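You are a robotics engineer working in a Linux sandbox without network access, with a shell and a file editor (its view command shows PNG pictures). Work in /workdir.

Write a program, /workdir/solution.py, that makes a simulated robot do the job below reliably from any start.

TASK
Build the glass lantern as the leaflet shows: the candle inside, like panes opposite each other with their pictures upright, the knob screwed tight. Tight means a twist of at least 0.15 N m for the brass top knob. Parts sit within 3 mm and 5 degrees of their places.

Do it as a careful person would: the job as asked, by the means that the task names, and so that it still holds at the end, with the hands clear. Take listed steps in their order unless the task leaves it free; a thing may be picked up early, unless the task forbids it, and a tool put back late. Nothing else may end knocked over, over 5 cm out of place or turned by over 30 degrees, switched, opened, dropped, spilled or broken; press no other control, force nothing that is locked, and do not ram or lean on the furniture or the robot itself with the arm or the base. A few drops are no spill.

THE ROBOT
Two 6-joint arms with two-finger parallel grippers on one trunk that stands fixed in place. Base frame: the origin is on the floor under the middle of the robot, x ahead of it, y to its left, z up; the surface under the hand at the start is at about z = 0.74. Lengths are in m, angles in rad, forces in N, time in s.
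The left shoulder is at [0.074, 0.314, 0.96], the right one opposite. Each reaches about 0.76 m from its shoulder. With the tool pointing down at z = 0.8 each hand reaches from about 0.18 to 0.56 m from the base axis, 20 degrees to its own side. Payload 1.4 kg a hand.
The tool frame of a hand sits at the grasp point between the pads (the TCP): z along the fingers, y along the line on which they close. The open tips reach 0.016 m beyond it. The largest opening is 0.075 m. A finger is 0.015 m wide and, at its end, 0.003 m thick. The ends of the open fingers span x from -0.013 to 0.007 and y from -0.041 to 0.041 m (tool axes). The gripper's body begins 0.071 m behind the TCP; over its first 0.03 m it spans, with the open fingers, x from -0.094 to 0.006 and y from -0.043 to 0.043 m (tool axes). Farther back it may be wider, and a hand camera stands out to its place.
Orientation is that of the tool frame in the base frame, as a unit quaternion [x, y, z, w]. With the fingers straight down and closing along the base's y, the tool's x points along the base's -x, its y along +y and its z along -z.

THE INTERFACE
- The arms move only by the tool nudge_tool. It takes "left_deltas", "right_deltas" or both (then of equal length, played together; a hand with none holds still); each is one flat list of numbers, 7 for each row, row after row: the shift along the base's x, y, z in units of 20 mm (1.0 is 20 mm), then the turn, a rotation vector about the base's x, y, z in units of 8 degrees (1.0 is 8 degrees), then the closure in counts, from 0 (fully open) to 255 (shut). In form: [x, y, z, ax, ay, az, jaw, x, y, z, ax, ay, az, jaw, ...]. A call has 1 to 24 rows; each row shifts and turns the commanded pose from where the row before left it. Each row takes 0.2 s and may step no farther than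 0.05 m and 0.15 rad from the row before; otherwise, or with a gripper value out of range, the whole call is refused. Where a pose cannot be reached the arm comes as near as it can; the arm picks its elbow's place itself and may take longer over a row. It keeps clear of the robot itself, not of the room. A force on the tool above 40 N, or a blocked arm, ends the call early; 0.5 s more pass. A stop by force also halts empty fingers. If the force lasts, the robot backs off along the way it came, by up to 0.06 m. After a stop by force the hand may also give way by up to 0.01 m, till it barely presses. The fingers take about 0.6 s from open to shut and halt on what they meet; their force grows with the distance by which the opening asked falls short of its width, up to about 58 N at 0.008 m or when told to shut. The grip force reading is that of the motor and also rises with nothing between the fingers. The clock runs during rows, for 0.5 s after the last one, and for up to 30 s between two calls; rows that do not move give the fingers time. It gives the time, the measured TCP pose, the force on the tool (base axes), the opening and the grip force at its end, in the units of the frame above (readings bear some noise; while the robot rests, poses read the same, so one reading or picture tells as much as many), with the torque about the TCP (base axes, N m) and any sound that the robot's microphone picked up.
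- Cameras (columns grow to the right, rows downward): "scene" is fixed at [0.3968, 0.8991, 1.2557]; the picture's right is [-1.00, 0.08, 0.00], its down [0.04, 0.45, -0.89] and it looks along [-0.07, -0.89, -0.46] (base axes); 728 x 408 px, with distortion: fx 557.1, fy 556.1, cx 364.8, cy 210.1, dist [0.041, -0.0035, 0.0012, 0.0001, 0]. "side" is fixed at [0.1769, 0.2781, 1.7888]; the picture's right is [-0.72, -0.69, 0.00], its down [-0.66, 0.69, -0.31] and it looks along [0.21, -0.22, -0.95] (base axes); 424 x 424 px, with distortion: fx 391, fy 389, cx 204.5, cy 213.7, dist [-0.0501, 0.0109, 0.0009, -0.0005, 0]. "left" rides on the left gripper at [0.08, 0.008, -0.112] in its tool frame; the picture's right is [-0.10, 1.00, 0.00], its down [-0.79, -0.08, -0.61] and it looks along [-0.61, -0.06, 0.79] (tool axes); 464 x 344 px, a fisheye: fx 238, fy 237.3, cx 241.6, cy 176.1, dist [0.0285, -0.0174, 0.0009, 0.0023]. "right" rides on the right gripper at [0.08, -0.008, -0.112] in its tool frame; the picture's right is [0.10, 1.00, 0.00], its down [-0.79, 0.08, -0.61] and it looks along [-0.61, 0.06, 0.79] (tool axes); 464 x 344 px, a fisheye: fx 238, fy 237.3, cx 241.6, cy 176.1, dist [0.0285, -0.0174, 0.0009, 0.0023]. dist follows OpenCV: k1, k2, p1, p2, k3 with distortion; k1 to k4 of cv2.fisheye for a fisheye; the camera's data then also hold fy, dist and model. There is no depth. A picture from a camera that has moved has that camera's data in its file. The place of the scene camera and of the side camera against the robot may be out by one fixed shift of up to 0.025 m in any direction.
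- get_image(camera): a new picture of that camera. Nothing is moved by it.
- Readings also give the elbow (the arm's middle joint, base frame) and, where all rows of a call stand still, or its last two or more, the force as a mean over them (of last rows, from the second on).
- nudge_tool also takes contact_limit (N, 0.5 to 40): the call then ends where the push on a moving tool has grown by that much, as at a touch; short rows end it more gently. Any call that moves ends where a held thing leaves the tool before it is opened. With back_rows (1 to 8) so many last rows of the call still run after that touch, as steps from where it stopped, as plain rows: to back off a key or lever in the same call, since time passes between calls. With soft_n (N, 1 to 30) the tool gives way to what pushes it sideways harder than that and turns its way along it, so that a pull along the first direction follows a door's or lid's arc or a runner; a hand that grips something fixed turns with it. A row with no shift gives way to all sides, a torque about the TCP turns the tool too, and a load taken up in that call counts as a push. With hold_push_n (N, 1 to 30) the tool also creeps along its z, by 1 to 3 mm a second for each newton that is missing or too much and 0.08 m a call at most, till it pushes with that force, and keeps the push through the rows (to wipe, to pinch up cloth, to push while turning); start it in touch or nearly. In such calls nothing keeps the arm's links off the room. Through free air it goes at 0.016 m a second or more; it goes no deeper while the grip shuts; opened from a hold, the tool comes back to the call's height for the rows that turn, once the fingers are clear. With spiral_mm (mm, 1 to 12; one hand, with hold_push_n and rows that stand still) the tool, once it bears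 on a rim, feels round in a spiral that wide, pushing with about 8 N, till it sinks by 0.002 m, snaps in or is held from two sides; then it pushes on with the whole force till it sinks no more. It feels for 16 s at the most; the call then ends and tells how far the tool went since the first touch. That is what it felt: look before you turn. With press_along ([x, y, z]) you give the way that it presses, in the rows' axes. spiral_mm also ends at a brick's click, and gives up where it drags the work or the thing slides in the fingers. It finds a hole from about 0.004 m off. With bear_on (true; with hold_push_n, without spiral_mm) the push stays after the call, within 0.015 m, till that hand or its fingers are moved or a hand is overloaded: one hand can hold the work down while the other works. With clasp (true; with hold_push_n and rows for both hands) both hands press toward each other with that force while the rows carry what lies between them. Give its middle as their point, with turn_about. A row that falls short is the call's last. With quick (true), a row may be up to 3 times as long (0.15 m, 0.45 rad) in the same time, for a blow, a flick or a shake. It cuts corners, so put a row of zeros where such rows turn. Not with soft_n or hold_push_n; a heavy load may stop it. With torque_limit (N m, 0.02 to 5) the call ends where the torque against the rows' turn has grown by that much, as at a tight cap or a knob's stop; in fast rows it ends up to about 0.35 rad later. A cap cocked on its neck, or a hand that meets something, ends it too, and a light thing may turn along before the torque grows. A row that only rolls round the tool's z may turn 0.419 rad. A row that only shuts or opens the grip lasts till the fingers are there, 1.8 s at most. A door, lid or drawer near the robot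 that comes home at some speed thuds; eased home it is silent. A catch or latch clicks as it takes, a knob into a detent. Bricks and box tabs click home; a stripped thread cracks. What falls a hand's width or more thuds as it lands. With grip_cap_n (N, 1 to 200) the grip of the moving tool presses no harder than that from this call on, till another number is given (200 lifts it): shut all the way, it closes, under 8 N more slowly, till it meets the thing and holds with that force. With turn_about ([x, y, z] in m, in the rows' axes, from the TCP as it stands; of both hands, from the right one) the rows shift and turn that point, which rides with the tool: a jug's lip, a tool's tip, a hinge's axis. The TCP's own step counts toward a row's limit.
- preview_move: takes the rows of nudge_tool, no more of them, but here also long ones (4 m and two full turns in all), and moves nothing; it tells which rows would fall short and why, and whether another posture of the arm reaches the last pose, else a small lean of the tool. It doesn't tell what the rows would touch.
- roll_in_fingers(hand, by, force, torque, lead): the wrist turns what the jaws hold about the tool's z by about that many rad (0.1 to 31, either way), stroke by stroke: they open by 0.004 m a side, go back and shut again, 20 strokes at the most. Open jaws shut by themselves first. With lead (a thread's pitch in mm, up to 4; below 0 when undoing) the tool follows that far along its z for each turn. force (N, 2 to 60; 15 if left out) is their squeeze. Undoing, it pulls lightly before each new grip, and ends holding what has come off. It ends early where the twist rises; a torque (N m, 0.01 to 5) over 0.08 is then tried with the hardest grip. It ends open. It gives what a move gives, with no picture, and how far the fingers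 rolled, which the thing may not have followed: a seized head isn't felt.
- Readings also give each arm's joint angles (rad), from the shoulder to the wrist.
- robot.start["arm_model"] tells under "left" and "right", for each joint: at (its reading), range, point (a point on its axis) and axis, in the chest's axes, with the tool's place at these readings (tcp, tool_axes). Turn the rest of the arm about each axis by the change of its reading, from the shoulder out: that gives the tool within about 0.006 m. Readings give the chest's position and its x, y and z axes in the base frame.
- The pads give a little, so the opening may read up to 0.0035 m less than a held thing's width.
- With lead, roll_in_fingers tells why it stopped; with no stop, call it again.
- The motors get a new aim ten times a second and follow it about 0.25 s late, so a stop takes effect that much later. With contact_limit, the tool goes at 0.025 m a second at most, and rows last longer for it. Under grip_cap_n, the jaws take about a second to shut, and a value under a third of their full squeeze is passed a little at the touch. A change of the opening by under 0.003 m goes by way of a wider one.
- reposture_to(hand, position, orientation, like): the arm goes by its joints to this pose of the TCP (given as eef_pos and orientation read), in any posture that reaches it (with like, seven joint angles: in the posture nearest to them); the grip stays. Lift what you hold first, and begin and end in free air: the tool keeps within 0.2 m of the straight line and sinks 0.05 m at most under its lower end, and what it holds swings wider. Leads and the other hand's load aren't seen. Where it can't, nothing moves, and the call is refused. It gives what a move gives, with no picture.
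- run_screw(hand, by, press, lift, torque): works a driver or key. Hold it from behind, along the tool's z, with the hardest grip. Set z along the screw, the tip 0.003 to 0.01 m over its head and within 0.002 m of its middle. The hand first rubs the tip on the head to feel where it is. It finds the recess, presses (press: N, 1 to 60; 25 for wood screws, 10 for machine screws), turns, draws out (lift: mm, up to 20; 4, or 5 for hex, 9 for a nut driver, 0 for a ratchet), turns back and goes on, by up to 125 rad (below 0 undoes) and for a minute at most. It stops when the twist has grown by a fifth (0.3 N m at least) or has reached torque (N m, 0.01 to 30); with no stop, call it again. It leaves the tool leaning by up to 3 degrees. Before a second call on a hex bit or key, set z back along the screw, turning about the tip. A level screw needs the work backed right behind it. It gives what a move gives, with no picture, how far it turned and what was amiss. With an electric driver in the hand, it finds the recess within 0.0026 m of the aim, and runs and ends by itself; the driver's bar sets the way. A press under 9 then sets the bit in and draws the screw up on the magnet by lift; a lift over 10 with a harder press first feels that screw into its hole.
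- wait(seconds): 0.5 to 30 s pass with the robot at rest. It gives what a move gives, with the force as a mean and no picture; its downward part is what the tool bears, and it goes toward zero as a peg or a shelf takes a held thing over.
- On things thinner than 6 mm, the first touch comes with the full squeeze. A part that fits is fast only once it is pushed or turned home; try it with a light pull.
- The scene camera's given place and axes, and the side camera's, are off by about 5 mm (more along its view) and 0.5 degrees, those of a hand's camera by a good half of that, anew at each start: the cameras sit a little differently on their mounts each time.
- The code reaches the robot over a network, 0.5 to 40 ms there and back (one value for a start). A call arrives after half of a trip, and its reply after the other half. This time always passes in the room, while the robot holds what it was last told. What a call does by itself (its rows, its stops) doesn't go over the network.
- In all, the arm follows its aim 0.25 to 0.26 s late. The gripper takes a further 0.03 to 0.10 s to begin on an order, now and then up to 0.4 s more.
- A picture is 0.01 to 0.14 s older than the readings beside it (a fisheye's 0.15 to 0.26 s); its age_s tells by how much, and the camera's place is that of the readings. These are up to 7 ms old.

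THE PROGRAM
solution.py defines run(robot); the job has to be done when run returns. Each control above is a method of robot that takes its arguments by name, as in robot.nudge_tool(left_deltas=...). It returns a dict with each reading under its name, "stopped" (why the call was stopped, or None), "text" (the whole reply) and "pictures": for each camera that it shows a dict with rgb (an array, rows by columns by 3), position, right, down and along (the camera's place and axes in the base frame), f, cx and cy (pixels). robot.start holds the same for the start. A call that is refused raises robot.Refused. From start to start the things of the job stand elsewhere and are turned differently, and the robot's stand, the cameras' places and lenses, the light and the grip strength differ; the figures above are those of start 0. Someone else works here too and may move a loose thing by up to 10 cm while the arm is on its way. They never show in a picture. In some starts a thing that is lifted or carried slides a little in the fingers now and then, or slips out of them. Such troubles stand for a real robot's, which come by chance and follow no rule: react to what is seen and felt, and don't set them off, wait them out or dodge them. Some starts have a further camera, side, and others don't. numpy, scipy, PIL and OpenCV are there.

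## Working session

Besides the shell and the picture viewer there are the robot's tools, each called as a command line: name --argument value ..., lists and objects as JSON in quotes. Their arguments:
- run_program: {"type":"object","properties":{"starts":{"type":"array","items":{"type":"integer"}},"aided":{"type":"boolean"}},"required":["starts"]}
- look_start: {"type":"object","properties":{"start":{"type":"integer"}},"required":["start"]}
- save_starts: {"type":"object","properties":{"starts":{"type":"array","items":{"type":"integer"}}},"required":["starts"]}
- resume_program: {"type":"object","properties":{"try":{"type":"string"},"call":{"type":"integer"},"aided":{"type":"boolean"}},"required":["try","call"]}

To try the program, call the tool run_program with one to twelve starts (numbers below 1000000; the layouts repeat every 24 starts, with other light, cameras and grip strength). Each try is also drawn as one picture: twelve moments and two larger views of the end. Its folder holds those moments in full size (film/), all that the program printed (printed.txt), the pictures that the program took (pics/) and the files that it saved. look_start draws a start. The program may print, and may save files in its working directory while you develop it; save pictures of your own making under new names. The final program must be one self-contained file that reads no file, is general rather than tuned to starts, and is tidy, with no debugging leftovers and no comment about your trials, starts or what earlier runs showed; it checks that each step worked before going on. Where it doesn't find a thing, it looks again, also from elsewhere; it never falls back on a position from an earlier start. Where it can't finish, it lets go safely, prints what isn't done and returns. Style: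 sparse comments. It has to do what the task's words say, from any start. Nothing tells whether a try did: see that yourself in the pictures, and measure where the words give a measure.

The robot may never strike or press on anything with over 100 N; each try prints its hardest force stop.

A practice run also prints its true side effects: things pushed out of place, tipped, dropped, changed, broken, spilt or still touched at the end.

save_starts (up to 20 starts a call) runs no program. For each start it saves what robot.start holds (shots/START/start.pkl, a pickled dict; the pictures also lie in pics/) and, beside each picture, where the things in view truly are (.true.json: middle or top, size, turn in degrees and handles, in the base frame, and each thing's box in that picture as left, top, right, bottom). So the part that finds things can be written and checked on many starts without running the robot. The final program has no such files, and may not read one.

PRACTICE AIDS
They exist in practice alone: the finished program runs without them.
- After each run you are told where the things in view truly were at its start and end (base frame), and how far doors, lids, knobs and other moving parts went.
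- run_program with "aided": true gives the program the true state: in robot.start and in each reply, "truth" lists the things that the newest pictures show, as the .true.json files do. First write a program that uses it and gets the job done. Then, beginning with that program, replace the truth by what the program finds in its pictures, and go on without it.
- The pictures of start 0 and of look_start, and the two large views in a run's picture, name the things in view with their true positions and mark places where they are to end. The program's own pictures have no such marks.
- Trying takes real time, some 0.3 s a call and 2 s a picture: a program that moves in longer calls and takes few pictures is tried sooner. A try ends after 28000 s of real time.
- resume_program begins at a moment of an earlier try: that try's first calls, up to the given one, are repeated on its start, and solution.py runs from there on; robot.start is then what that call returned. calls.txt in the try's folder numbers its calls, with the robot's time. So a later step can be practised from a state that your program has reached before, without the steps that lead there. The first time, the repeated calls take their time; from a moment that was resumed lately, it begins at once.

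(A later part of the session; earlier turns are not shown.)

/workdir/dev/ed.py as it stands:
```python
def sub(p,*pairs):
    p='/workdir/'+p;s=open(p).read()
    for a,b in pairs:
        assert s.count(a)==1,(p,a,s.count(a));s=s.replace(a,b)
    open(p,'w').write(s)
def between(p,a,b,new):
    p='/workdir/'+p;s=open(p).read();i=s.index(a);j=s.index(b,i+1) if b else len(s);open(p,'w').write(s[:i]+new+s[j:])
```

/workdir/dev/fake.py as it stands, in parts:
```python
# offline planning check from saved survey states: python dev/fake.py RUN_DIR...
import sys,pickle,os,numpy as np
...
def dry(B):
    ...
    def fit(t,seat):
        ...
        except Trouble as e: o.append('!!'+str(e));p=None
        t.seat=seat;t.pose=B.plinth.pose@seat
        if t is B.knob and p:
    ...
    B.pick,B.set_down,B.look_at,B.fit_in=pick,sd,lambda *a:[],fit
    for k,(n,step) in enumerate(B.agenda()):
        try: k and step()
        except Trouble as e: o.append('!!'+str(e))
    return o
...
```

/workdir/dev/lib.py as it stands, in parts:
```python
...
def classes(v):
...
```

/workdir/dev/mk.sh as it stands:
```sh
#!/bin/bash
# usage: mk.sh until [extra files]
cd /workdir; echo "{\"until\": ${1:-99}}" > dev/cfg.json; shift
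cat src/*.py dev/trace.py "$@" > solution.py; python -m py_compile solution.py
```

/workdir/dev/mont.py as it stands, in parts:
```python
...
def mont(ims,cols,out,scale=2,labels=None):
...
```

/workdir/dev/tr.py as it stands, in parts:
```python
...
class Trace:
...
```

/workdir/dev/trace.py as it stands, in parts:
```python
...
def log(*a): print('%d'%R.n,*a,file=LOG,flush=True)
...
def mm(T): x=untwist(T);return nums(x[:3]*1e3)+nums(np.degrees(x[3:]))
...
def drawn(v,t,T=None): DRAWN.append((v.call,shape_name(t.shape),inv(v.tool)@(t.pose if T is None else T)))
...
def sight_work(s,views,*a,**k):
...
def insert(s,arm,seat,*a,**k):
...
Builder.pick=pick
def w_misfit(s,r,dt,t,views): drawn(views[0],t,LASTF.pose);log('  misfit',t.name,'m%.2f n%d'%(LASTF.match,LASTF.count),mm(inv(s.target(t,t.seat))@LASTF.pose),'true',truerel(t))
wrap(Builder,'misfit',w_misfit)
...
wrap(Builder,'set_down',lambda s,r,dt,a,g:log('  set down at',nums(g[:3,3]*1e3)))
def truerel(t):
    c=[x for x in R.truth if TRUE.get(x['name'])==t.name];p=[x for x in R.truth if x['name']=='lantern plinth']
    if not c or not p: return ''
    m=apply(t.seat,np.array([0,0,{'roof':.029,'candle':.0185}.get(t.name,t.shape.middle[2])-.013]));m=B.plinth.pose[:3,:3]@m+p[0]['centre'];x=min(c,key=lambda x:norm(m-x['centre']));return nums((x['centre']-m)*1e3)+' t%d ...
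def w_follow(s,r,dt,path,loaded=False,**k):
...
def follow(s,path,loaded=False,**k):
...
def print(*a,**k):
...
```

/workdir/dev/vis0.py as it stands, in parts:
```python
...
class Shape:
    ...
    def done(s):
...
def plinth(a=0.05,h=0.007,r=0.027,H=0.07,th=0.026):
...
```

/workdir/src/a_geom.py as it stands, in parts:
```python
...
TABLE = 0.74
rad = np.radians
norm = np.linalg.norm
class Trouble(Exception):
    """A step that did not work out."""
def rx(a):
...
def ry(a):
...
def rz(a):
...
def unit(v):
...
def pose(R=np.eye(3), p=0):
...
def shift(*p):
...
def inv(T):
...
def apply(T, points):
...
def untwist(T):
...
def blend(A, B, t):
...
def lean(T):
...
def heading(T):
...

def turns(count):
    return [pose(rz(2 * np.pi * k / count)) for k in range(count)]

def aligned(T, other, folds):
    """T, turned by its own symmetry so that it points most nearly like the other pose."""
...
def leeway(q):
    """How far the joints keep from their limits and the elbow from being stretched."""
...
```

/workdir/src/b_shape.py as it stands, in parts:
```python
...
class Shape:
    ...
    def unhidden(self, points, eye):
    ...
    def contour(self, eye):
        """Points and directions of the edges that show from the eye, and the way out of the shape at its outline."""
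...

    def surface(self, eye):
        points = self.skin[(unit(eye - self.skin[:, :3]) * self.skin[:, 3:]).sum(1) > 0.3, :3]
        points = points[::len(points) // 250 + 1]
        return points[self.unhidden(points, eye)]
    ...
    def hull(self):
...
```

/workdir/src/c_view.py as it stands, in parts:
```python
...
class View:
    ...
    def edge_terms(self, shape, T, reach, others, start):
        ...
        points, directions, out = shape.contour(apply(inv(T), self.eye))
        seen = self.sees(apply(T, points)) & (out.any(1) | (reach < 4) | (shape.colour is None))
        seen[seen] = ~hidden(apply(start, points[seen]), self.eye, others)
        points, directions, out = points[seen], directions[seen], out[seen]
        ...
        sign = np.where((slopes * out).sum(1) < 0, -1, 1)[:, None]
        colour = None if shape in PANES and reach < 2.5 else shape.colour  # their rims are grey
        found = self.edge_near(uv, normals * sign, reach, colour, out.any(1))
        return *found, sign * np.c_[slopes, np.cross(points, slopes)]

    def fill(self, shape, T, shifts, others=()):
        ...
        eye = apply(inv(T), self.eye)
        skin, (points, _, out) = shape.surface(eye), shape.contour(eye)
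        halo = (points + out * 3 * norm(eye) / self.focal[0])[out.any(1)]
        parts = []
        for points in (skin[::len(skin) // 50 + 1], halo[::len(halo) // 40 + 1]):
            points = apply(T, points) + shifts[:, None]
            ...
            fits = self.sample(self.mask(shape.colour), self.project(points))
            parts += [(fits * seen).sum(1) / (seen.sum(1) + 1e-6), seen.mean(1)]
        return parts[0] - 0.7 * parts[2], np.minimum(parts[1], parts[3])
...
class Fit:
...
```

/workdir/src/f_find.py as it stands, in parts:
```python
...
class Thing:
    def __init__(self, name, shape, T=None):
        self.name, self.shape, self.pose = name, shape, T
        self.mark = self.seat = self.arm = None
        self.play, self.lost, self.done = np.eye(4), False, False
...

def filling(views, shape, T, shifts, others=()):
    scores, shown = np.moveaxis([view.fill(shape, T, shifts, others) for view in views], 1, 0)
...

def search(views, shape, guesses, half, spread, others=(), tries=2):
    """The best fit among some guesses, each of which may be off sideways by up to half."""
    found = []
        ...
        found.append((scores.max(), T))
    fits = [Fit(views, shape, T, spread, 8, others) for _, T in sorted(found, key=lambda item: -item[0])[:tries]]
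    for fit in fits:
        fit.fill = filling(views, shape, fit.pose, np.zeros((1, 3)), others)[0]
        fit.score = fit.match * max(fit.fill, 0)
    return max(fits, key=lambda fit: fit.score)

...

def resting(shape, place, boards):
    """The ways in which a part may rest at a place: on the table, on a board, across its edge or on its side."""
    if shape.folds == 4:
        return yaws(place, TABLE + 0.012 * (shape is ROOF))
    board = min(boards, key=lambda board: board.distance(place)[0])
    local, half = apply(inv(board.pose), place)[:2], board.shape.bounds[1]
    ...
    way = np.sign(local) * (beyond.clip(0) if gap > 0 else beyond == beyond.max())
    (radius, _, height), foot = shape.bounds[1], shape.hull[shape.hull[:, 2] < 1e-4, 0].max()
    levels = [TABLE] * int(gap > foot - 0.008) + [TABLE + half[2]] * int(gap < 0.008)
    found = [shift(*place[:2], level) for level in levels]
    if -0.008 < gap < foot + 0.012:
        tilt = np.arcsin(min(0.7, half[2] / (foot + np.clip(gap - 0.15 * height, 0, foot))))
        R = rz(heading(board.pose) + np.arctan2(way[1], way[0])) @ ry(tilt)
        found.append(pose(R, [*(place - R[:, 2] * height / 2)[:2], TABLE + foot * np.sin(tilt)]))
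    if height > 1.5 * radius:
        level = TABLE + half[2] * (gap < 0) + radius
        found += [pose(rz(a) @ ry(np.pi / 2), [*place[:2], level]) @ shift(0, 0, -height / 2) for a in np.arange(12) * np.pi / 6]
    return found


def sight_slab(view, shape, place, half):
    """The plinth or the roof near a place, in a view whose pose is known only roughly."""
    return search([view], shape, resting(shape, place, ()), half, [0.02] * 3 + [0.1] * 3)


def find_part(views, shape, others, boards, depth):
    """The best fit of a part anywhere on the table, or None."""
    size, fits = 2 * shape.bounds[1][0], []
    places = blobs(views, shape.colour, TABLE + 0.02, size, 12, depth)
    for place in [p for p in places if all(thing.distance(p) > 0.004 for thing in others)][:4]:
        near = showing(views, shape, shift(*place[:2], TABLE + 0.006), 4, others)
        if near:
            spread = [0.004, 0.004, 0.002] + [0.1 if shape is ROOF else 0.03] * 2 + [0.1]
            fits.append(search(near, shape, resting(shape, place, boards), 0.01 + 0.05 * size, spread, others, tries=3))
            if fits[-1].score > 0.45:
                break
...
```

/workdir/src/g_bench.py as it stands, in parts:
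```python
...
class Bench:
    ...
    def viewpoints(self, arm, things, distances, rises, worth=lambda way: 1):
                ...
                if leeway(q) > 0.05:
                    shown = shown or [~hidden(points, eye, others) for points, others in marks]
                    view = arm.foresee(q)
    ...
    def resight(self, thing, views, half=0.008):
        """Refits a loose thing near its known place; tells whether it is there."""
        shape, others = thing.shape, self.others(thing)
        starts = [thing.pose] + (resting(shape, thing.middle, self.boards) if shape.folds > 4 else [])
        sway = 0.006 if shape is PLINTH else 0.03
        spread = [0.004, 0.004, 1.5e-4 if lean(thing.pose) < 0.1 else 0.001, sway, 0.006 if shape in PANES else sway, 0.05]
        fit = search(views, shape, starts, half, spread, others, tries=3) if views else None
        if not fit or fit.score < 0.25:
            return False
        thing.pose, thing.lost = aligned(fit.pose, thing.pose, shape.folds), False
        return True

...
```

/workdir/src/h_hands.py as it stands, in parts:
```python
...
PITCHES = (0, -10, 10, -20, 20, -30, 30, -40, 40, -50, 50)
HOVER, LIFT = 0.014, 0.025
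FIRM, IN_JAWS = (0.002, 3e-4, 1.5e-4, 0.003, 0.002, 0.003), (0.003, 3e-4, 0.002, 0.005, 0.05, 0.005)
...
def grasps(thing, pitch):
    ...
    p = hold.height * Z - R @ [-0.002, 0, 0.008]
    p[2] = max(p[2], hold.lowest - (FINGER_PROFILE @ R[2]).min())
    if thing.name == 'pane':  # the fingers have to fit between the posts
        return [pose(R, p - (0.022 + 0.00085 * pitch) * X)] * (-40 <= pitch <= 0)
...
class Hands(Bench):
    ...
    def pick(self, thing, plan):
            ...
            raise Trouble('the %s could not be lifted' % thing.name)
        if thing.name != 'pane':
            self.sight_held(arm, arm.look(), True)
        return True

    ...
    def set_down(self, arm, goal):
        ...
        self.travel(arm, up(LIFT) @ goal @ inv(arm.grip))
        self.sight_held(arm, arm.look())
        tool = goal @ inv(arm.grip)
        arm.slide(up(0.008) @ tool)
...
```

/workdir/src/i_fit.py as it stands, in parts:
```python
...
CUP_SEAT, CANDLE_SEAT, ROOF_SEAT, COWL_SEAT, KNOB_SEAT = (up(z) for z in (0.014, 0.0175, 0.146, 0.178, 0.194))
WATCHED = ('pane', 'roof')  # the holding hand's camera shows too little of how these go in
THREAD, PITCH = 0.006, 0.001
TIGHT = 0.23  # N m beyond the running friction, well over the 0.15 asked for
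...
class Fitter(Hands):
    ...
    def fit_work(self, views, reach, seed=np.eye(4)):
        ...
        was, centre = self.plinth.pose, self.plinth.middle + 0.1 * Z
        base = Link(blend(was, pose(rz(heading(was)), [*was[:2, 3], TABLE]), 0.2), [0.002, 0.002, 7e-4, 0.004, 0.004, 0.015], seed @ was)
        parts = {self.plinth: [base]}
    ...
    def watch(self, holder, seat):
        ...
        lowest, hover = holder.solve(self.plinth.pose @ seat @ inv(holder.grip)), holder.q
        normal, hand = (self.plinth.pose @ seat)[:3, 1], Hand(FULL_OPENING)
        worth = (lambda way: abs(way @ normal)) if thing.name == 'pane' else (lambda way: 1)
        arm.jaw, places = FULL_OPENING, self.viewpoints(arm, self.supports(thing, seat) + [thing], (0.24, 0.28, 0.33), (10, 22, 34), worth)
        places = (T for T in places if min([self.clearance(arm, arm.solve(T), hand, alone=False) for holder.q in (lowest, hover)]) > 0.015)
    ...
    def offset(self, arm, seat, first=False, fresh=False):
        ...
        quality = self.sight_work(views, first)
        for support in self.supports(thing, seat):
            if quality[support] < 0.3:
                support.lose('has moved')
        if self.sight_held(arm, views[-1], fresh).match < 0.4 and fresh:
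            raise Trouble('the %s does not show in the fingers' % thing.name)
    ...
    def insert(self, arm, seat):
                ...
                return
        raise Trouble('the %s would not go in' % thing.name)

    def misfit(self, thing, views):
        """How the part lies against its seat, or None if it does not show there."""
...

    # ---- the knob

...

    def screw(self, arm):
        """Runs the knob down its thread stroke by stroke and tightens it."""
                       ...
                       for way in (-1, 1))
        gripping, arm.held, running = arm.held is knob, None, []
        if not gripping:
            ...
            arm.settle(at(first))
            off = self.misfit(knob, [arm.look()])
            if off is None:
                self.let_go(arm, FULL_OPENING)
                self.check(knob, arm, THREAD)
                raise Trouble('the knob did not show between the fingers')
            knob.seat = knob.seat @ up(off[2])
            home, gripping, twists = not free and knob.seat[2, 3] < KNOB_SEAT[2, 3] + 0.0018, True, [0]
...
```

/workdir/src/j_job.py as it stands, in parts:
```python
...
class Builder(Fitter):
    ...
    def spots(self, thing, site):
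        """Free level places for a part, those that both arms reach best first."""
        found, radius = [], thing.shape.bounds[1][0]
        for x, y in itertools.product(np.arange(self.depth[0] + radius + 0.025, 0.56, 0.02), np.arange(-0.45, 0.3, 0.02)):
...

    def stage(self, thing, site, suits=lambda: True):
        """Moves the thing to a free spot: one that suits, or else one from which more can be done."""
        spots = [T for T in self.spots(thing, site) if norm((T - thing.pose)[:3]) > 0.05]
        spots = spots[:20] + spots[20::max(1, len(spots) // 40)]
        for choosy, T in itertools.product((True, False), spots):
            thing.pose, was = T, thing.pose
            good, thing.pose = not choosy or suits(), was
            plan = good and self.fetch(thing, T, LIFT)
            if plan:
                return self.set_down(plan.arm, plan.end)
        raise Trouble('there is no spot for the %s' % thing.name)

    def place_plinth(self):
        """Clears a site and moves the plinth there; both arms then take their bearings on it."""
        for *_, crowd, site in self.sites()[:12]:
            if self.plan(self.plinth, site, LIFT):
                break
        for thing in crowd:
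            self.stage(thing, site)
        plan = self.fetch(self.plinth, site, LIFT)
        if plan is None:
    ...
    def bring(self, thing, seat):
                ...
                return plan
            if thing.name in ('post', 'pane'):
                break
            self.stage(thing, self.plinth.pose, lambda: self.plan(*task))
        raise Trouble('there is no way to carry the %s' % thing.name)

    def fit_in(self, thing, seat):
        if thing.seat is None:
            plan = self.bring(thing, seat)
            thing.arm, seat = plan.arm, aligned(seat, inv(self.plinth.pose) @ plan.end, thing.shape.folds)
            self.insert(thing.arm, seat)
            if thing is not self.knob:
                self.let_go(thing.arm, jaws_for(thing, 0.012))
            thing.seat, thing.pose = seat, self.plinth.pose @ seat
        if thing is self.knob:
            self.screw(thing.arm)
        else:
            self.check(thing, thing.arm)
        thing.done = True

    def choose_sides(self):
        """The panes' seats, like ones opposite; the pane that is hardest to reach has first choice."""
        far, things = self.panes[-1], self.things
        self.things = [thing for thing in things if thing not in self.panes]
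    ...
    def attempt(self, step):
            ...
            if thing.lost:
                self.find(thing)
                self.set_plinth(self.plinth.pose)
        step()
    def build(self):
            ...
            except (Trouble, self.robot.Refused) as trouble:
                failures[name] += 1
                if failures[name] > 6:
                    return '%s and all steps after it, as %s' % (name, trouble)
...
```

```bash
cd /workdir && python - <<'E'
exec(open('dev/ed.py').read())
# candle: only faces turned upwards keep their own colour
sub('src/b_shape.py',("""    def surface(self, eye):
        points = self.skin[(unit(eye - self.skin[:, :3]) * self.skin[:, 3:]).sum(1) > 0.3, :3]
""","""    def surface(self, eye, upward):
        \"\"\"Points that show the part's own colour; the flanks of wax take that of their surroundings.\"\"\"
        facing = (unit(eye - self.skin[:, :3]) * self.skin[:, 3:]).sum(1) > 0.3
        points = self.skin[facing & ((self.skin[:, 3:] @ upward > 0.5) | (self.colour != 'wax')), :3]
"""))
sub('src/c_view.py',("shape.surface(eye), shape.contour(eye)","shape.surface(eye, T[2, :3]), shape.contour(eye)"),
("""            parts += [(fits * seen).sum(1) / (seen.sum(1) + 1e-6), seen.mean(1)]""","""            parts += [(fits * seen).sum(1) / (seen.sum(1) + 1e-6), seen.mean(1)]"""))
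sub('src/g_bench.py',("if shape.folds > 4 else [])","if shape.folds > 4 and len(views) > 1 else [])"))
sub('src/h_hands.py',("""        if thing.name != 'pane':
            self.sight_held(arm, arm.look(), True)
""","""        if thing.name not in WATCHED:
            self.sight_held(arm, arm.look(), True)
"""),
("HOVER, LIFT =","WATCHED = ('post', 'pane', 'roof')  # the holding hand's camera shows too little of how these go in\nHOVER, LIFT ="),
("        self.sight_held(arm, arm.look())\n        tool = goal","        self.sight_held(arm, arm.look(), thing.name in WATCHED)\n        tool = goal"))
sub('src/i_fit.py',("WATCHED = ('pane', 'roof')  # the holding hand's camera shows too little of how these go in\n",""),
("""        normal, hand = (self.plinth.pose @ seat)[:3, 1], Hand(FULL_OPENING)
        worth = (lambda way: abs(way @ normal)) if thing.name == 'pane' else (lambda way: 1)
""","""        across, hand = holder.tool()[:3, 1], Hand(FULL_OPENING)
        worth = (lambda way: 1) if thing is self.roof else (lambda way: abs(way @ across))
"""),
("            if quality[support] < 0.3:\n","            if quality[support] < 0.3 and filling(views, support.shape, support.pose, np.zeros((1, 3)), self.others(support))[0] < 0.35:\n"),
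("""        raise Trouble('the %s would not go in' % thing.name)
""","""        for support in self.supports(thing, seat):
            support.done = False
        raise Trouble('the %s would not go in' % thing.name)
"""))
between('src/i_fit.py',"    def misfit(","    # ---- the knob",'''    def misfit(self, thing, seat, views):
        """How the part lies against a seat, or None if it does not show there."""
        self.sight_work(views)
        due, views = self.target(thing, seat), views[-1:] if thing.name == 'pane' else views
        fit = Fit(views, thing.shape, due, [0.002] * 3 + [0.02] * 3, 5, self.others(thing))
        return untwist(inv(due) @ fit.pose) if fit.match > 0.4 and fit.count else None

    def sits(self, thing, seat, views=()):
        """Whether a part that no hand holds sits in a seat: by these views, or else as seen from two sides."""
        slack = THREAD * Z * (thing is self.knob)
        if norm((self.plinth.pose @ seat - thing.pose)[:3, 3]) > 0.01 or any(arm.held is thing for arm in self.arms):
            return False
        for again in (False, True):
            views = self.look_at(self.nearest_arm(thing), thing, 0.2, 2) if again else views
            off = self.misfit(thing, seat, views) if views else None
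            if off is not None and norm((abs(off[:3]) - slack).clip(0)) < 0.0025 + 5e-4 * again and norm(off[3:5]) < rad(4 + again):
                return True
        return False

''')
sub('src/i_fit.py',("off = self.misfit(knob, [arm.look()])","off = self.misfit(knob, knob.seat, [arm.look()])"),
("""                self.check(knob, arm, THREAD)
                raise Trouble('the knob did not show between the fingers')
""","""                knob.lose('does not show between the fingers')
"""))
between('src/j_job.py',"    def fit_in(","    def choose_sides(",'''    def fit_in(self, thing, seat):
        seat = aligned(seat, inv(self.plinth.pose) @ thing.pose, thing.shape.folds)
        if not self.sits(thing, seat):
            thing.seat, plan = None, self.bring(thing, seat)
            arm, seat = plan.arm, aligned(seat, inv(self.plinth.pose) @ plan.end, thing.shape.folds)
            self.insert(arm, seat)
            if thing is not self.knob:
                self.let_go(arm, jaws_for(thing, 0.012))
                thing.pose = self.plinth.pose @ seat
                if not self.sits(thing, seat, [arm.look()] + [arm.other.look() for _ in range(thing.name in WATCHED)]):
                    thing.lose('does not sit in its place')
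        thing.seat, thing.pose = seat, self.plinth.pose @ seat
        if thing is self.knob:
            self.screw()
        thing.done = True

''')
sub('src/j_job.py',("""                failures[name] += 1
                if failures[name] > 6:""","""                failures.update([name, (name, str(trouble))])
                if failures[name] > 7 or failures[name, str(trouble)] > 3:"""),
("                self.find(thing)\n","                self.find(thing)\n"))
sub('src/f_find.py',("self.mark = self.seat = self.arm = None","self.mark = self.seat = None"))
between('src/i_fit.py',"    def screw(self, arm):","        gripping, arm.held",'''    def screw(self):
        """Runs the knob down its thread stroke by stroke and tightens it."""
        knob, grasp = self.knob, grasps(self.knob, 0)[0]

        def at(angle):
            return self.target(knob, knob.seat) @ pose(rz(-angle), -5e-4 * Z) @ grasp

        def turn(a, b, step, **options):
            return arm.follow([arm.solve(at(angle)) for angle in np.linspace(a, b, int(abs(b - a) / step) + 2)[1:]], True, **options)

        def nearest():
            return min(np.linspace(first, last, 100), key=lambda angle: norm(arm.solve(at(angle)) - arm.q))

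        arm = next((arm for arm in self.arms if arm.held is knob), None)
        if arm is None:
            arm, knob.seat = max(itertools.product(self.arms, [knob.seat @ S for S in turns(12)]),
                                 key=lambda pair: leeway(pair[0].solve(back(self.plinth.pose @ pair[1] @ grasp, 0.02))))
        first, last = (max([0] + list(itertools.takewhile(lambda a: leeway(arm.solve(at(way * a))) > 0.06, np.arange(0.1, 4, 0.1)))) * way
                       for way in (-1, 1))
''')
sub('dev/trace.py',("def w_misfit(s,r,dt,t,views): drawn(views[0],t,LASTF.pose);log('  misfit',t.name,'m%.2f n%d'%(LASTF.match,LASTF.count),mm(inv(s.target(t,t.seat))@LASTF.pose),'true',truerel(t))",
"def w_misfit(s,r,dt,t,seat,views):\n    for v in views: drawn(v,t,LASTF.pose)\n    log('  misfit',t.name,'m%.2f n%d'%(LASTF.match,LASTF.count),mm(inv(s.target(t,seat))@LASTF.pose),'true',truerel(t,seat))"),
("def truerel(t):","def truerel(t,seat):"),("m=apply(t.seat,np","m=apply(seat,np"))
sub('dev/fake.py',("t.seat=seat;t.pose=B.plinth.pose@seat","t.seat=seat;t.pose=B.plinth.pose@seat;t.done=True"),
("    for k,(n,step) in enumerate(B.agenda()):\n        try: k and step()\n        except Trouble as e: o.append('!!'+str(e))",
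"    B.surveyed,B.placed=True,False\n    for t in B.things: t.done=False\n    for k,(n,step) in enumerate(B.agenda()):\n        try: step()\n        except Trouble as e: o.append('!!'+str(e));break"))
E
dev/mk.sh 99; export OMP_NUM_THREADS=1; (python dev/fake.py 24 25 26 27 28 29 30 31 32 33 34 35 > /tmp/f1.txt 2>&1 &  python dev/fake.py 36 37 38 39 40 41 42 43 44 45 46 47 > /tmp/f2.txt 2>&1; wait); cat /tmp/f1.txt /tmp/f2.txt
```

```text
24 cup:l0/0.5 ->0.29,-0.07 plin:l0/0.6 ->0.36,0.07 cup:l0/0.5 cand:r-10/0.7 post:l0/0.5 post:l0/0.5 post:l0/0.6 post:l-10/0.7 pane:l-20/1.0 pane:l-20/0.9 pane:l-10/0.8 pane:l-10/0.9 roof:r-20/0.9 cowl:r-20/0.9 knob:l0/0.8 span3.2 4s
25 plin:l0/0.5 ->0.36,0.06 cup:r0/0.6 cand:r0/0.7 post:l0/0.6 post:l0/0.6 post:l-10/0.7 post:l-30/1.0 pane:l-20/1.1 pane:l-20/1.0 pane:l-10/1.0 pane:l-10L7/1.4 roof:r-20/0.9 cowl:r20/1.0 knob:r0/0.5 ->0.33,-0.09 knob:l0/0.9 span1.4 1s
26 plin:l0/0.5 ->0.37,0.09 cup:l0/0.5 cand:r0/0.6 post:l0/0.6 post:l0/0.6 post:l0/0.7 post:l-20/0.9 pane:l-20/1.0 pane:l-10/0.9 pane:l-10/0.9 pane:l-10L5/1.2 roof:r-20/0.9 cowl:r-20/0.9 knob:r0/0.6 ->0.32,-0.05 knob:l0/0.7 span3.1 2s
27 plin:l0/0.5 ->0.34,0.07 cup:r0/0.5 !!there is no spot for the candle post:l0/0.6 post:l0/0.6 post:l0/0.6 post:l-10/0.8 pane:l-20/1.0 pane:l-20/1.0 pane:l-10/0.8 pane:l-10/0.9 roof:r-10/0.7 cowl:l-10/0.7 knob:r50/1.5 ->0.28,-0.07 knob:l0/0.7 span3.3 22s
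28 cup:l0/0.5 ->0.24,-0.01 plin:l0/0.5 ->0.31,0.13 cup:l0/0.5 cand:l0/0.6 post:l0/0.5 post:l0/0.5 post:l0/0.6 post:l-10/0.7 pane:l-20/1.1 pane:l-10/0.9 pane:l-10/0.9 pane:l-10/0.9 roof:r-20/1.1 cowl:r-20/1.0 knob:r0/0.6 ->0.22,-0.01 knob:l0/0.8 span3.3 5s
29 plin:l0/0.5 ->0.37,0.07 cup:l-40/1.3 cand:l40/1.3 post:l0/0.5 post:l0/0.5 post:l0/0.6 post:l-20/0.9 pane:l-20/1.0 pane:l-20/0.9 pane:l-10/0.8 pane:l-10L7/1.3 roof:r-20/0.9 cowl:r-20/0.9 knob:r0/0.5 ->0.33,-0.07 knob:l0/0.7 span3.2 3s
30 cup:l0/0.5 ->0.33,-0.05 plin:l0/0.6 ->0.36,0.09 cup:l0/0.5 cand:r0/0.6 post:l0/0.6 post:l0/0.6 post:l-10/0.7 post:l-20/1.0 pane:l-20/1.1 pane:l-20/1.0 pane:l-10/1.0 pane:l-20L7/1.5 roof:r-20/0.9 cowl:r-20/1.1 !!there is no spot for the knob 12s
31 plin:r0/0.7 ->0.34,-0.03 cup:r0/0.5 cand:r0/0.5 post:l0/0.6 post:l-10/0.7 post:l-20/0.9 post:l-20/0.9 pane:l-20/1.0 pane:l-30/1.2 pane:l-40/1.4 pane:l-20L5/1.4 roof:r0/0.6 cowl:r0/0.6 knob:r50/2.0 ->0.28,-0.17 knob:r0/0.7 span3.3 3s
32 plin:l0/0.5 ->0.36,0.11 cup:l0/0.5 cand:l0/0.5 post:l0/0.5 post:l0/0.5 post:l0/0.5 post:l0/0.6 pane:l-10/0.8 pane:l-10/1.0 pane:l0/0.7 pane:l0/0.7 roof:l-10/0.9 cowl:r-20/1.0 knob:l0/0.7 span4.2 5s
33 plin:l0/0.5 ->0.31,0.12 cup:l0/0.5 cand:l50/2.0 post:l0/0.5 post:l0/0.5 post:l0/0.5 post:l0/0.6 pane:l0/0.8 pane:l-10/0.8 pane:l0/0.7 pane:l0/0.7 roof:r-20/0.9 cowl:r-30/1.0 knob:r0/0.7 ->0.23,-0.01 knob:l0/0.6 span4.3 6s
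34 plin:l0/0.6 ->0.36,0.11 cup:r0/0.6 cand:l0/0.5 post:l0/0.5 post:l0/0.5 post:l0/0.6 post:l-10/0.7 pane:l-20/1.0 pane:l-10/0.9 pane:l-10/0.8 pane:l-10/1.0 roof:r-20/1.0 cowl:r-20/0.9 knob:r-20/0.8 ->0.28,-0.05 knob:l0/0.7 span3.4 4s
35 plin:l0/0.5 ->0.34,0.06 cup:r0/0.5 cand:r0/0.6 post:l0/0.5 post:l0/0.5 post:l0/0.6 post:l-10/0.7 pane:l-20/1.0 pane:l-20/1.0 pane:l-10/0.8 pane:l-10/0.9 roof:r-10/0.8 cowl:r-20/0.8 knob:r10/0.9 ->0.27,-0.09 knob:l0/0.7 span3.3 4s
Traceback (most recent call last):
  File "/workdir/dev/fake.py", line 42, in <module>
    B=surveyed(d);t0=time.time();o=dry(B);print(d[-2:],*o,'%.0fs'%(time.time()-t0))
  File "/workdir/dev/fake.py", line 11, in surveyed
    L=pickle.load(open(f'/workdir/runs/006_start{d}/log.pkl','rb'));P=[];last=None
                  ~~~~^^^^^^^^^^^^^^^^^^^^^^^^^^^^^^^^^^^^^^^^^^^^
FileNotFoundError: [Errno 2] No such file or directory: '/workdir/runs/006_start36/log.pkl'
```

```bash
cd /workdir && ls runs | head -40 | tr '\n' ' '; python - <<'E'
exec(open('dev/ed.py').read())
between('src/f_find.py',"    if shape.folds == 4:\n        return yaws","    board = min(","""    if shape in (PLINTH, ROOF):
        return yaws(place, TABLE + 0.012 * (shape is ROOF))
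""")
between('src/f_find.py',"    (radius, _, height), foot","def sight_slab",'''    (radius, _, height), foot = shape.bounds[1], shape.hull[shape.hull[:, 2] < 1e-4, 0].max()
    level = shift(*place[:2], TABLE + half[2] * (gap < 0))
    found = [level @ S @ lying(shape) for S in turns(24)[:12]] if height > 1.5 * radius else []
    if shape is KNOB:
        found = [level @ S @ lying(shape) for S in turns(12)]
    if shape.folds > 4:
        found += [shift(*place[:2], z) for z in [TABLE] * int(gap > foot - 0.008) + [TABLE + half[2]] * int(gap < 0.008)]
    if shape.folds > 4 and -0.008 < gap < foot + 0.012:
        tilt = np.arcsin(min(0.7, half[2] / (foot + np.clip(gap - 0.15 * height, 0, foot))))
        R = rz(heading(board.pose) + np.arctan2(way[1], way[0])) @ ry(tilt)
        found.append(pose(R, [*(place - R[:, 2] * height / 2)[:2], TABLE + foot * np.sin(tilt)]))
    return found


def wick_up(views, T):
    """A lying candle's pose, or the same end for end, whichever has the dark wick at its top."""
    def darkness(U):
        wick, total = np.outer(np.linspace(0.0385, 0.0415, 4), Z), 0
        for view in views:
            seen = view.sees(apply(U, wick)) & CANDLE.unhidden(wick, apply(inv(U), view.eye))
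            lines = cv2.dilate(cv2.morphologyEx(view.rgb[..., 1], cv2.MORPH_BLACKHAT, np.ones((7, 7))), np.ones((3, 3)))
            total += (view.sample(lines, view.project(apply(U, wick))[None])[0] * seen).sum()
        return total

    return max((T, T @ pose(rx(np.pi), 2 * CANDLE.middle)), key=darkness)


''')
sub('src/f_find.py',("def resting(","""def lying(shape):
    return pose(ry(np.pi / 2), shape.bounds[1][0] * Z) @ shift(*-shape.middle)


def resting("""),
("""    found = [level @ S @ lying(shape) for S in turns(24)[:12]] if height > 1.5 * radius else []
    if shape is KNOB:
        found = [level @ S @ lying(shape) for S in turns(12)]
""","""    found = [level @ S @ lying(shape) for S in turns(12 if shape is KNOB else 24)[:12] if shape in (KNOB, CANDLE, POST)]
"""),("(radius, _, height), foot = shape.bounds[1], ","height, foot = shape.bounds[1][2], "),
("size, fits = 2 * shape.bounds[1][0], []","size, fits = max(0.025, 2 * shape.bounds[1][0]), []"),
("    places = blobs(views, shape.colour, TABLE + 0.02, size, 12, depth)\n","    places = blobs(views, shape.colour, TABLE + 0.02, size, 12, depth) * (shape not in PANES)\n"),
("0.01 + 0.05 * size, spread","0.01 + 0.05 * np.ptp(shape.hull, axis=0).max(), spread"))
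sub('src/g_bench.py',("""        thing.pose, thing.lost = aligned(fit.pose, thing.pose, shape.folds), False
""","""        found = wick_up(views, fit.pose) if shape is CANDLE and lean(fit.pose) > 1 and len(views) > 1 else fit.pose
        thing.pose, thing.lost = aligned(found, thing.pose, shape.folds), False
"""))
sub('src/h_hands.py',("    p[2] = max(p[2], hold.lowest - (FINGER_PROFILE @ R[2]).min())\n","    p[2] = max(p[2], hold.lowest - (FINGER_PROFILE @ R[2]).min()) if pitch in PITCHES else p[2]\n"),
("WATCHED =","ACROSS = (90, -90, 70, -70, 110, -110, 125, -125)  # for parts that lie on their side\nWATCHED ="))
between('src/j_job.py',"    def stage(","    def place_plinth(",'''    def stage(self, thing, site, suits=lambda: True):
        """Moves the thing to a free spot: one that suits, or else one from which more can be done."""
        def stands_up():
            return suits() or thing.shape.folds > 4 and self.plan(thing, spots[0], LIFT)

        spots = [T for T in self.spots(thing, site) if norm((T - thing.pose)[:3, 3]) > 0.05]
        spots = spots[:20] + spots[20::max(1, len(spots) // 40)]
        rounds = [(spots, PITCHES, suits), (spots, PITCHES, lambda: True)] * (thing.shape.folds > 4 and bool(self.plan(thing, thing.pose, LIFT)))
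        if lean(thing.pose) > 1:
            rounds.append(([T @ S @ lying(thing.shape) for T in spots[::3] for S in turns(8)], ACROSS, stands_up))
        for goals, pitches, good in rounds:
            for T in goals:
                thing.pose, was = T, thing.pose
                worthwhile, thing.pose = good(), was
                plan = worthwhile and self.fetch(thing, T, LIFT, pitches)
                if plan:
                    return self.set_down(plan.arm, plan.end)
        raise Trouble('there is no way to carry the %s' % thing.name)

''')
sub('src/j_job.py',("""            if thing.name in ('post', 'pane'):
                break
""",""),("found, radius = [], thing.shape.bounds[1][0]","found, radius = [], 0.07 if thing.shape is POST else thing.shape.bounds[1][0]"))
sub('dev/fake.py',("open(f'/workdir/runs/006_start{d}/log.pkl','rb')","open(glob.glob(f'/workdir/runs/00[67]_start{d}/log.pkl')[0],'rb')"))
E
dev/mk.sh 99; export OMP_NUM_THREADS=1; rm -rf dev/sv_*;  (python dev/fake.py 24 25 26 27 28 29 30 31 32 33 34 35 > /tmp/f1.txt 2>&1 &  python dev/fake.py 36 37 38 39 40 41 42 43 44 45 46 47 > /tmp/f2.txt 2>&1; wait); cat /tmp/f1.txt /tmp/f2.txt | sed 's/post:l-*[0-9]*\/0\.[0-9] //g; s/pane:l-*[0-9]*\/[01]\.[0-9] //g'
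```

```text
003_start0 004_start11 004_start14 004_start23 004_start9 005_start3 006_start24 006_start25 006_start26 006_start27 006_start28 006_start29 006_start30 006_start31 006_start32 006_start33 006_start34 006_start35 007_start32 008_start32 009_start32 010_start32 011_start32 012_start32 013_start32 014_start32 015_start32 016_start32 017_start32 018_start32 019_start32 020_start36 020_start37 020_start38 020_start39 020_start40 020_start41 020_start42 020_start43 020_start44 Traceback (most recent call last):
  File "/workdir/dev/fake.py", line 42, in <module>
    B=surveyed(d);t0=time.time();o=dry(B);print(d[-2:],*o,'%.0fs'%(time.time()-t0))
  File "/workdir/dev/fake.py", line 18, in surveyed
    R=Rec(F());B=Builder(R);B.travel=lambda *a:None;B.inspect=lambda t:True;B.survey();del B.travel,B.inspect;Pk(open(f+'/state1.pkl','wb')).dump(B)
                                                                            ~~~~~~~~^^
  File "<string>", line 1205, in survey
  File "<string>", line 1860, in g
  File "<string>", line 1134, in locate
  File "<string>", line 926, in find_part
  File "<string>", line 854, in showing
  File "<string>", line 519, in fill
  File "<string>", line 473, in sample
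cv2.error: OpenCV(4.12.0) /io/opencv/modules/imgproc/src/imgwarp.cpp:1703: error: (-215:Assertion failed) !_map1.empty() in function 'remap'

Traceback (most recent call last):
  File "/workdir/dev/fake.py", line 42, in <module>
    B=surveyed(d);t0=time.time();o=dry(B);print(d[-2:],*o,'%.0fs'%(time.time()-t0))
  File "/workdir/dev/fake.py", line 11, in surveyed
    L=pickle.load(open(glob.glob(f'/workdir/runs/00[67]_start{d}/log.pkl')[0],'rb'));P=[];last=None
                       ~~~~~~~~~~~~~~~~~~~~~~~~~~~~~~~~~~~~~~~~~~~~~~~~~~~^^^
IndexError: list index out of range
```

```bash
cd /workdir && python - <<'E'
exec(open('dev/ed.py').read())
sub('src/c_view.py',("""        parts = []
        for points in (skin""","""        if not len(skin) or not len(halo):
            return np.zeros((2, len(shifts)))
        parts = []
        for points in (skin"""))
E
dev/mk.sh 99; export OMP_NUM_THREADS=1; rm -rf dev/sv_*;  (python dev/fake.py 24 25 26 27 28 29 30 31 32 33 34 35 > /tmp/f1.txt 2>&1 &  python dev/fake.py /workdir/runs/020_start{36..47} > /tmp/f2.txt 2>&1; wait); cat /tmp/f1.txt /tmp/f2.txt | sed 's/post:l-*[0-9]*\/0\.[0-9] //g; s/pane:l-*[0-9]*\/[01]\.[0-9] //g'
```

```text
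24 cup:l0/0.5 ->0.29,-0.07 plin:l0/0.6 ->0.36,0.07 cup:l0/0.5 cand:r-110/2.4 ->0.28,-0.09 cand:l50/2.0 roof:r-20/0.9 cowl:r-20/0.9 knob:l0/0.8 span3.2 5s
25 plin:l0/0.5 ->0.36,0.06 cup:r0/0.6 cand:r0/0.7 post:l-30/1.0 pane:l-10L7/1.4 roof:r-20/0.9 cowl:r20/1.0 knob:r0/0.5 ->0.33,-0.09 knob:l0/0.9 span1.4 1s
26 plin:l0/0.5 ->0.37,0.09 cup:l0/0.5 cand:r0/0.6 pane:l-10L5/1.2 roof:r-20/0.9 cowl:r-20/0.9 knob:r0/0.6 ->0.32,-0.05 knob:l0/0.7 span3.1 3s
27 plin:l0/0.5 ->0.34,0.07 cup:r0/0.5 cand:r0/0.6 roof:r-10/0.7 cowl:l-10/0.7 knob:r50/1.5 ->0.28,-0.07 knob:l0/0.7 span3.3 4s
28 cup:l0/0.5 ->0.24,-0.01 plin:l0/0.5 ->0.31,0.13 cup:l0/0.5 cand:l0/0.6 roof:r-20/1.1 cowl:r-20/1.0 knob:r0/0.6 ->0.22,-0.01 knob:l0/0.8 span3.3 6s
29 plin:l0/0.5 ->0.37,0.07 cup:l-40/1.3 cand:l40/1.3 pane:l-10L7/1.3 roof:r-20/0.9 cowl:r-20/0.9 knob:r0/0.5 ->0.33,-0.07 knob:l0/0.7 span3.2 4s
30 cup:l0/0.5 ->0.33,-0.05 plin:l0/0.6 ->0.36,0.09 cup:l0/0.5 cand:r0/0.6 post:l-20/1.0 pane:l-20L7/1.5 roof:r-20/0.9 cowl:r-20/1.1 !!there is no way to carry the knob 18s
31 plin:r0/0.7 ->0.34,-0.03 cup:r0/0.5 cand:r0/0.5 pane:l-20L5/1.4 roof:r0/0.6 cowl:r0/0.6 knob:r50/2.0 ->0.28,-0.17 knob:r0/0.7 span3.3 4s
32 plin:l0/0.5 ->0.36,0.11 cup:l0/0.5 cand:l0/0.5 roof:l-10/0.9 cowl:r-20/1.0 knob:l0/0.7 span4.2 6s
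33 plin:l0/0.5 ->0.31,0.12 cup:l0/0.5 cand:l50/2.0 roof:r-20/0.9 cowl:r-30/1.0 knob:r0/0.7 ->0.23,-0.01 knob:l0/0.6 span4.3 6s
34 plin:l0/0.6 ->0.36,0.11 cup:r0/0.6 cand:l0/0.5 roof:r-20/1.0 cowl:r-20/0.9 knob:r-20/0.8 ->0.28,-0.05 knob:l0/0.7 span3.4 4s
35 plin:l0/0.5 ->0.34,0.06 cup:r0/0.5 cand:r0/0.6 roof:r-10/0.8 cowl:r-20/0.8 knob:r10/0.9 ->0.27,-0.09 knob:l0/0.7 span3.3 4s
Traceback (most recent call last):
  File "/workdir/dev/fake.py", line 42, in <module>
    B=surveyed(d);t0=time.time();o=dry(B);print(d[-2:],*o,'%.0fs'%(time.time()-t0))
  File "/workdir/dev/fake.py", line 20, in surveyed
    R=Rec(type('F',(),dict(start={},Refused=KeyError))());B=restore(d+'/state1.pkl',R);patch(B)
                                                            ~~~~~~~^^^^^^^^^^^^^^^^^^^
  File "<string>", line 1829, in restore
FileNotFoundError: [Errno 2] No such file or directory: '/workdir/runs/020_start36/state1.pkl'
```

```bash
cd /workdir && python - <<'E'
exec(open('dev/ed.py').read())
sub('src/f_find.py',("""    fits = [Fit(views, shape, T, spread, 8, others) for _, T in sorted(found, key=lambda item: -item[0])[:tries]]
""","""    stances = collections.defaultdict(list)
    for _, T in sorted(found, key=lambda item: -item[0]):
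        stances[np.searchsorted([0.08, 1], lean(T))].append(T)
    fits = [Fit(views, shape, T, spread, 8, others) for kind in stances.values() for T in kind[:tries]]
"""),("        fit.score = fit.match * max(fit.fill, 0)\n","        fit.score = fit.match * max(fit.fill, 0) * (1 - 0.1 * lean(fit.pose))\n"),
(", others, tries=3))",", others))"),(", others=(), tries=2):",", others=()):"),("kind[:tries]","kind[:2]"),
("each of which may be off sideways by up to half.","each of which may be off sideways by up to half; upright is likelier than lying."))
sub('src/g_bench.py',(", others, tries=3)",", others)"))
E
dev/mk.sh 99; cat > /tmp/t2.py <<'E'
import sys
sys.argv=['x']
exec(open('/workdir/dev/tr.py').read())
t=Trace('030_start48');rng=np.random.default_rng(0)
for cs in ([135],[148],[150],[163],[176],[189],[191],[137,139,141],[144,146],[152,154,156],[178,180,182]):
    cs=[min(t.V,key=lambda k:abs(k-c)) for c in cs];vs=[t.view(c) for c in cs];v=vs[0];B=object.__new__(Builder);B.things=v.things[:-2];B.boards=v.things[-2:]
    th=[x for x in B.things if x.name=='candle'][0];tr=np.array([.553,-.298,.752]);o=[]
    for k in range(4):
        th.pose=shift(*tr+rng.normal(0,.002,3)*[1,1,.2]);r=B.resight(th,vs);o.append('%s %s t%.0f'%(r,((th.pose[:3,3]-tr)*1e3).round(1),np.degrees(lean(th.pose))))
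    print(cs,*o)
E
OMP_NUM_THREADS=1 python /tmp/t2.py
```

```text
[135] True [-1.5 -0.2  0.2] t1 True [-1.4 -0.2  0.1] t1 True [-1.1 -0.6 -0.3] t1 True [-1.3 -0.4  0. ] t1
[148] True [-2.9 -0.3 -0.5] t1 True [-2.9 -0.1 -0.2] t1 True [ -2.4 -15.   -0.1] t21 True [-2.8  0.1  0.1] t1
[150] True [-1.6  0.  -0.3] t1 True [-1.7  0.5  0. ] t1 True [-1.7  0.3 -0.1] t1 True [-1.7  0.5  0.1] t1
[163] True [-0.8 -0.8  0.3] t0 True [-1.1 -0.8  0.6] t0 True [-0.6 -0.8  0.1] t0 True [-1.3 -0.8  0.7] t0
[176] True [-0.5 -0.4  0.1] t1 True [-0.6 -0.4  0.3] t1 True [-0.6 -0.4  0.2] t1 True [-0.1 -0.4 -0.3] t1
[189] True [ -1.5 -13.9   0.6] t20 True [ -1.5 -14.3  -0.2] t21 True [ -1.4 -13.8   0.2] t20 True [ -1.5 -14.1   0.2] t20
[191] True [-1.1  0.3  0.8] t1 True [-1.2  0.1  0.4] t1 True [-1.3 -0.1  0.2] t1 True [-1.4 -0.4 -0.3] t1
[137, 139, 141] True [ 7.3 -8.3  0.3] t17 True [ 7.3 -8.3  0.7] t17 True [ 7.2 -8.3 -0.2] t17 True [ 7.3 -8.2  0.4] t17
[143, 146] True [-0.7 -1.5 -0.7] t3 True [-0.7 -1.5 -0.3] t3 True [-0.8 -1.6 -0.3] t3 True [-0.7 -1.5 -0.3] t3
[152, 154, 156] True [ 5.9 -5.   0.1] t13 True [ 5.7 -5.1  0.1] t13 True [ 5.8 -5.1  0.1] t13 True [ 5.8 -4.9  0.6] t13
[178, 180, 182] False [1.6 1.7 0. ] t0 False [-2.9 -0.3 -0.3] t0 False [-2.8  0.5 -0.2] t0 False [-2.1 -2.1  0.1] t0
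```

```bash
cd /workdir && python - <<'E'
exec(open('dev/ed.py').read())
sub('src/c_view.py',("""        colour = None if shape in PANES and reach < 2.5 else shape.colour  # their rims are grey
        found = self.edge_near(uv, normals * sign, reach, colour, out.any(1))
""","""        found = self.edge_near(uv, normals * sign, reach, colour, out.any(1))
"""),("""        seen = self.sees(apply(T, points)) & (out.any(1) | (reach < 4) | (shape.colour is None))
""","""        colour = None if shape is CANDLE or shape in PANES and reach < 2.5 else shape.colour  # their rims have no colour of their own
        seen = self.sees(apply(T, points)) & (out.any(1) | (reach < 4) | (colour is None))
"""))
between('src/g_bench.py',"        shape, others = thing.shape, self.others(thing)","        if not fit or fit.score","""        shape, others = thing.shape, self.others(thing)
        starts = [levelled(thing.pose) if lean(thing.pose) < 0.08 and shape not in PANES else thing.pose]
        starts += resting(shape, thing.middle, self.boards) if shape.folds > 4 and len(views) > 1 else []
        fit = search(views, shape, starts, half, None, others) if views else None
""")
sub('src/f_find.py',("Fit(views, shape, T, spread, 8, others) for kind","Fit(views, shape, T, spread or rest_spread(shape, T), 8, others) for kind"),
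("def search(",'''def rest_spread(shape, T):
    """How closely a resting part's pose is known beforehand; panes lean in their slots."""
    if lean(T) < 0.08:
        return [0.004, 0.004, 2e-4, 0.03 if shape in PANES else 0.006, 0.006, 0.05]
    return [0.004, 0.004, 0.002, 0.03, 0.03, 0.05]


def search('''),
("""            spread = [0.004, 0.004, 0.002] + [0.1 if shape is ROOF else 0.03] * 2 + [0.1]
""","""            spread = [0.004, 0.004, 0.002, 0.1, 0.1, 0.1] if shape is ROOF else None
"""))
sub('src/a_geom.py',("def turns(","def levelled(T):\n    return pose(rz(heading(T)), T[:3, 3])\n\n\ndef turns("))
sub('src/i_fit.py',("blend(was, pose(rz(heading(was)), [*was[:2, 3], TABLE]), 0.2)","blend(was, up(TABLE - was[2, 3]) @ levelled(was), 0.2)"))
E
sed -i "s/r=B.resight(th,vs);o.append('%s %s t%.0f'%(r,/r=B.resight(th,vs);o.append('%s %.2f %.2f %s t%.0f'%(r,LF.match,LF.fill,/; s/^t=Trace/_s=search\ndef search(*a):\n    global LF\n    LF=_s(*a);return LF\nt=Trace/" /tmp/t2.py; OMP_NUM_THREADS=1 python /tmp/t2.py
```

```text
[135] True 0.79 0.86 [-1.6 -0.1  0.3] t0 True 0.79 0.86 [-1.5 -0.2  0.3] t0 True 0.78 0.85 [-1.3 -0.5 -0.1] t0 True 0.78 0.85 [-1.4 -0.3  0.1] t0
[148] True 0.81 0.91 [-2.6  0.  -0.5] t0 True 0.81 0.91 [-2.5  0.2 -0.1] t0 True 0.81 0.91 [-2.5  0.2 -0.1] t0 True 0.81 0.91 [-2.5  0.2  0.1] t0
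[150] True 0.75 0.83 [-1.7  0.2 -0.2] t0 True 0.75 0.83 [-1.7  0.5  0.1] t0 True 0.75 0.83 [-1.7  0.4 -0. ] t0 True 0.75 0.83 [-1.7  0.5  0.1] t0
[163] True 0.71 0.91 [-1.2 -0.9  0.3] t0 True 0.72 0.91 [-1.4 -0.9  0.5] t0 True 0.73 0.91 [-1.  -0.9  0.1] t0 True 0.71 0.91 [-1.4 -0.8  0.7] t0
[176] True 0.72 0.90 [-1.2 -0.3  0.2] t0 True 0.71 0.90 [-1.2 -0.3  0.3] t0 True 0.71 0.90 [-1.2 -0.3  0.3] t0 True 0.70 0.90 [-1.  -0.4 -0.2] t0
[189] True 0.77 0.91 [-1.8  1.   0.6] t0 True 0.77 0.91 [-1.9  0.7 -0.1] t0 True 0.77 0.91 [-1.9  0.8  0.2] t0 True 0.77 0.91 [-1.9  0.8  0.3] t0
[191] True 0.75 0.88 [-1.2  0.6  0.8] t0 True 0.74 0.88 [-1.2  0.4  0.5] t0 True 0.72 0.88 [-1.3  0.3  0.2] t0 True 0.71 0.88 [-1.3  0.1 -0.2] t0
[137, 139, 141] True 0.53 0.92 [-2.3 -1.5 -0.3] t1 True 0.52 0.92 [-2.3 -1.4 -0.3] t1 True 0.53 0.92 [-2.2 -1.5 -0.5] t1 True 0.52 0.92 [-2.3 -1.5 -0.3] t1
[143, 146] True 0.58 0.92 [-0.4 -1.1 -0.6] t1 True 0.58 0.92 [-0.4 -1.1 -0.6] t1 True 0.58 0.92 [-0.4 -1.1 -0.6] t2 True 0.59 0.92 [-0.4 -1.1 -0.6] t2
[152, 154, 156] True 0.61 0.91 [-1.5 -0.7 -0.2] t1 True 0.61 0.92 [-1.5 -0.7 -0.1] t1 True 0.61 0.91 [-1.5 -0.7 -0.1] t1 True 0.61 0.92 [-1.5 -0.6  0.3] t1
[178, 180, 182] False 0.61 0.39 [1.6 1.7 0. ] t0 False 0.61 0.39 [-2.9 -0.3 -0.3] t0 False 0.61 0.39 [-2.8  0.5 -0.2] t0 False 0.61 0.39 [-2.1 -2.1  0.1] t0
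```

```bash
cd /workdir && cat > /tmp/t3.py <<'E'
import sys
sys.argv=['x']
exec(open('/workdir/dev/tr.py').read())
t=Trace('030_start48');ims=[]
for c in (178,180,182):
    v=t.view(c);ims+=[v.rgb[...,::-1].copy(),classes(v)];print(v.fill(CANDLE,shift(.551,-.299,.752),np.zeros((1,3))))
mont([ims[i] for i in (0,2,4,1,3,5)],3,'/workdir/v/out.png',1,list('abcdef'))
E
OMP_NUM_THREADS=1 python /tmp/t3.py
```

```text
(array([0.04]), array([1.]))
(array([0.23]), array([1.]))
(array([0.93]), array([1.]))
```

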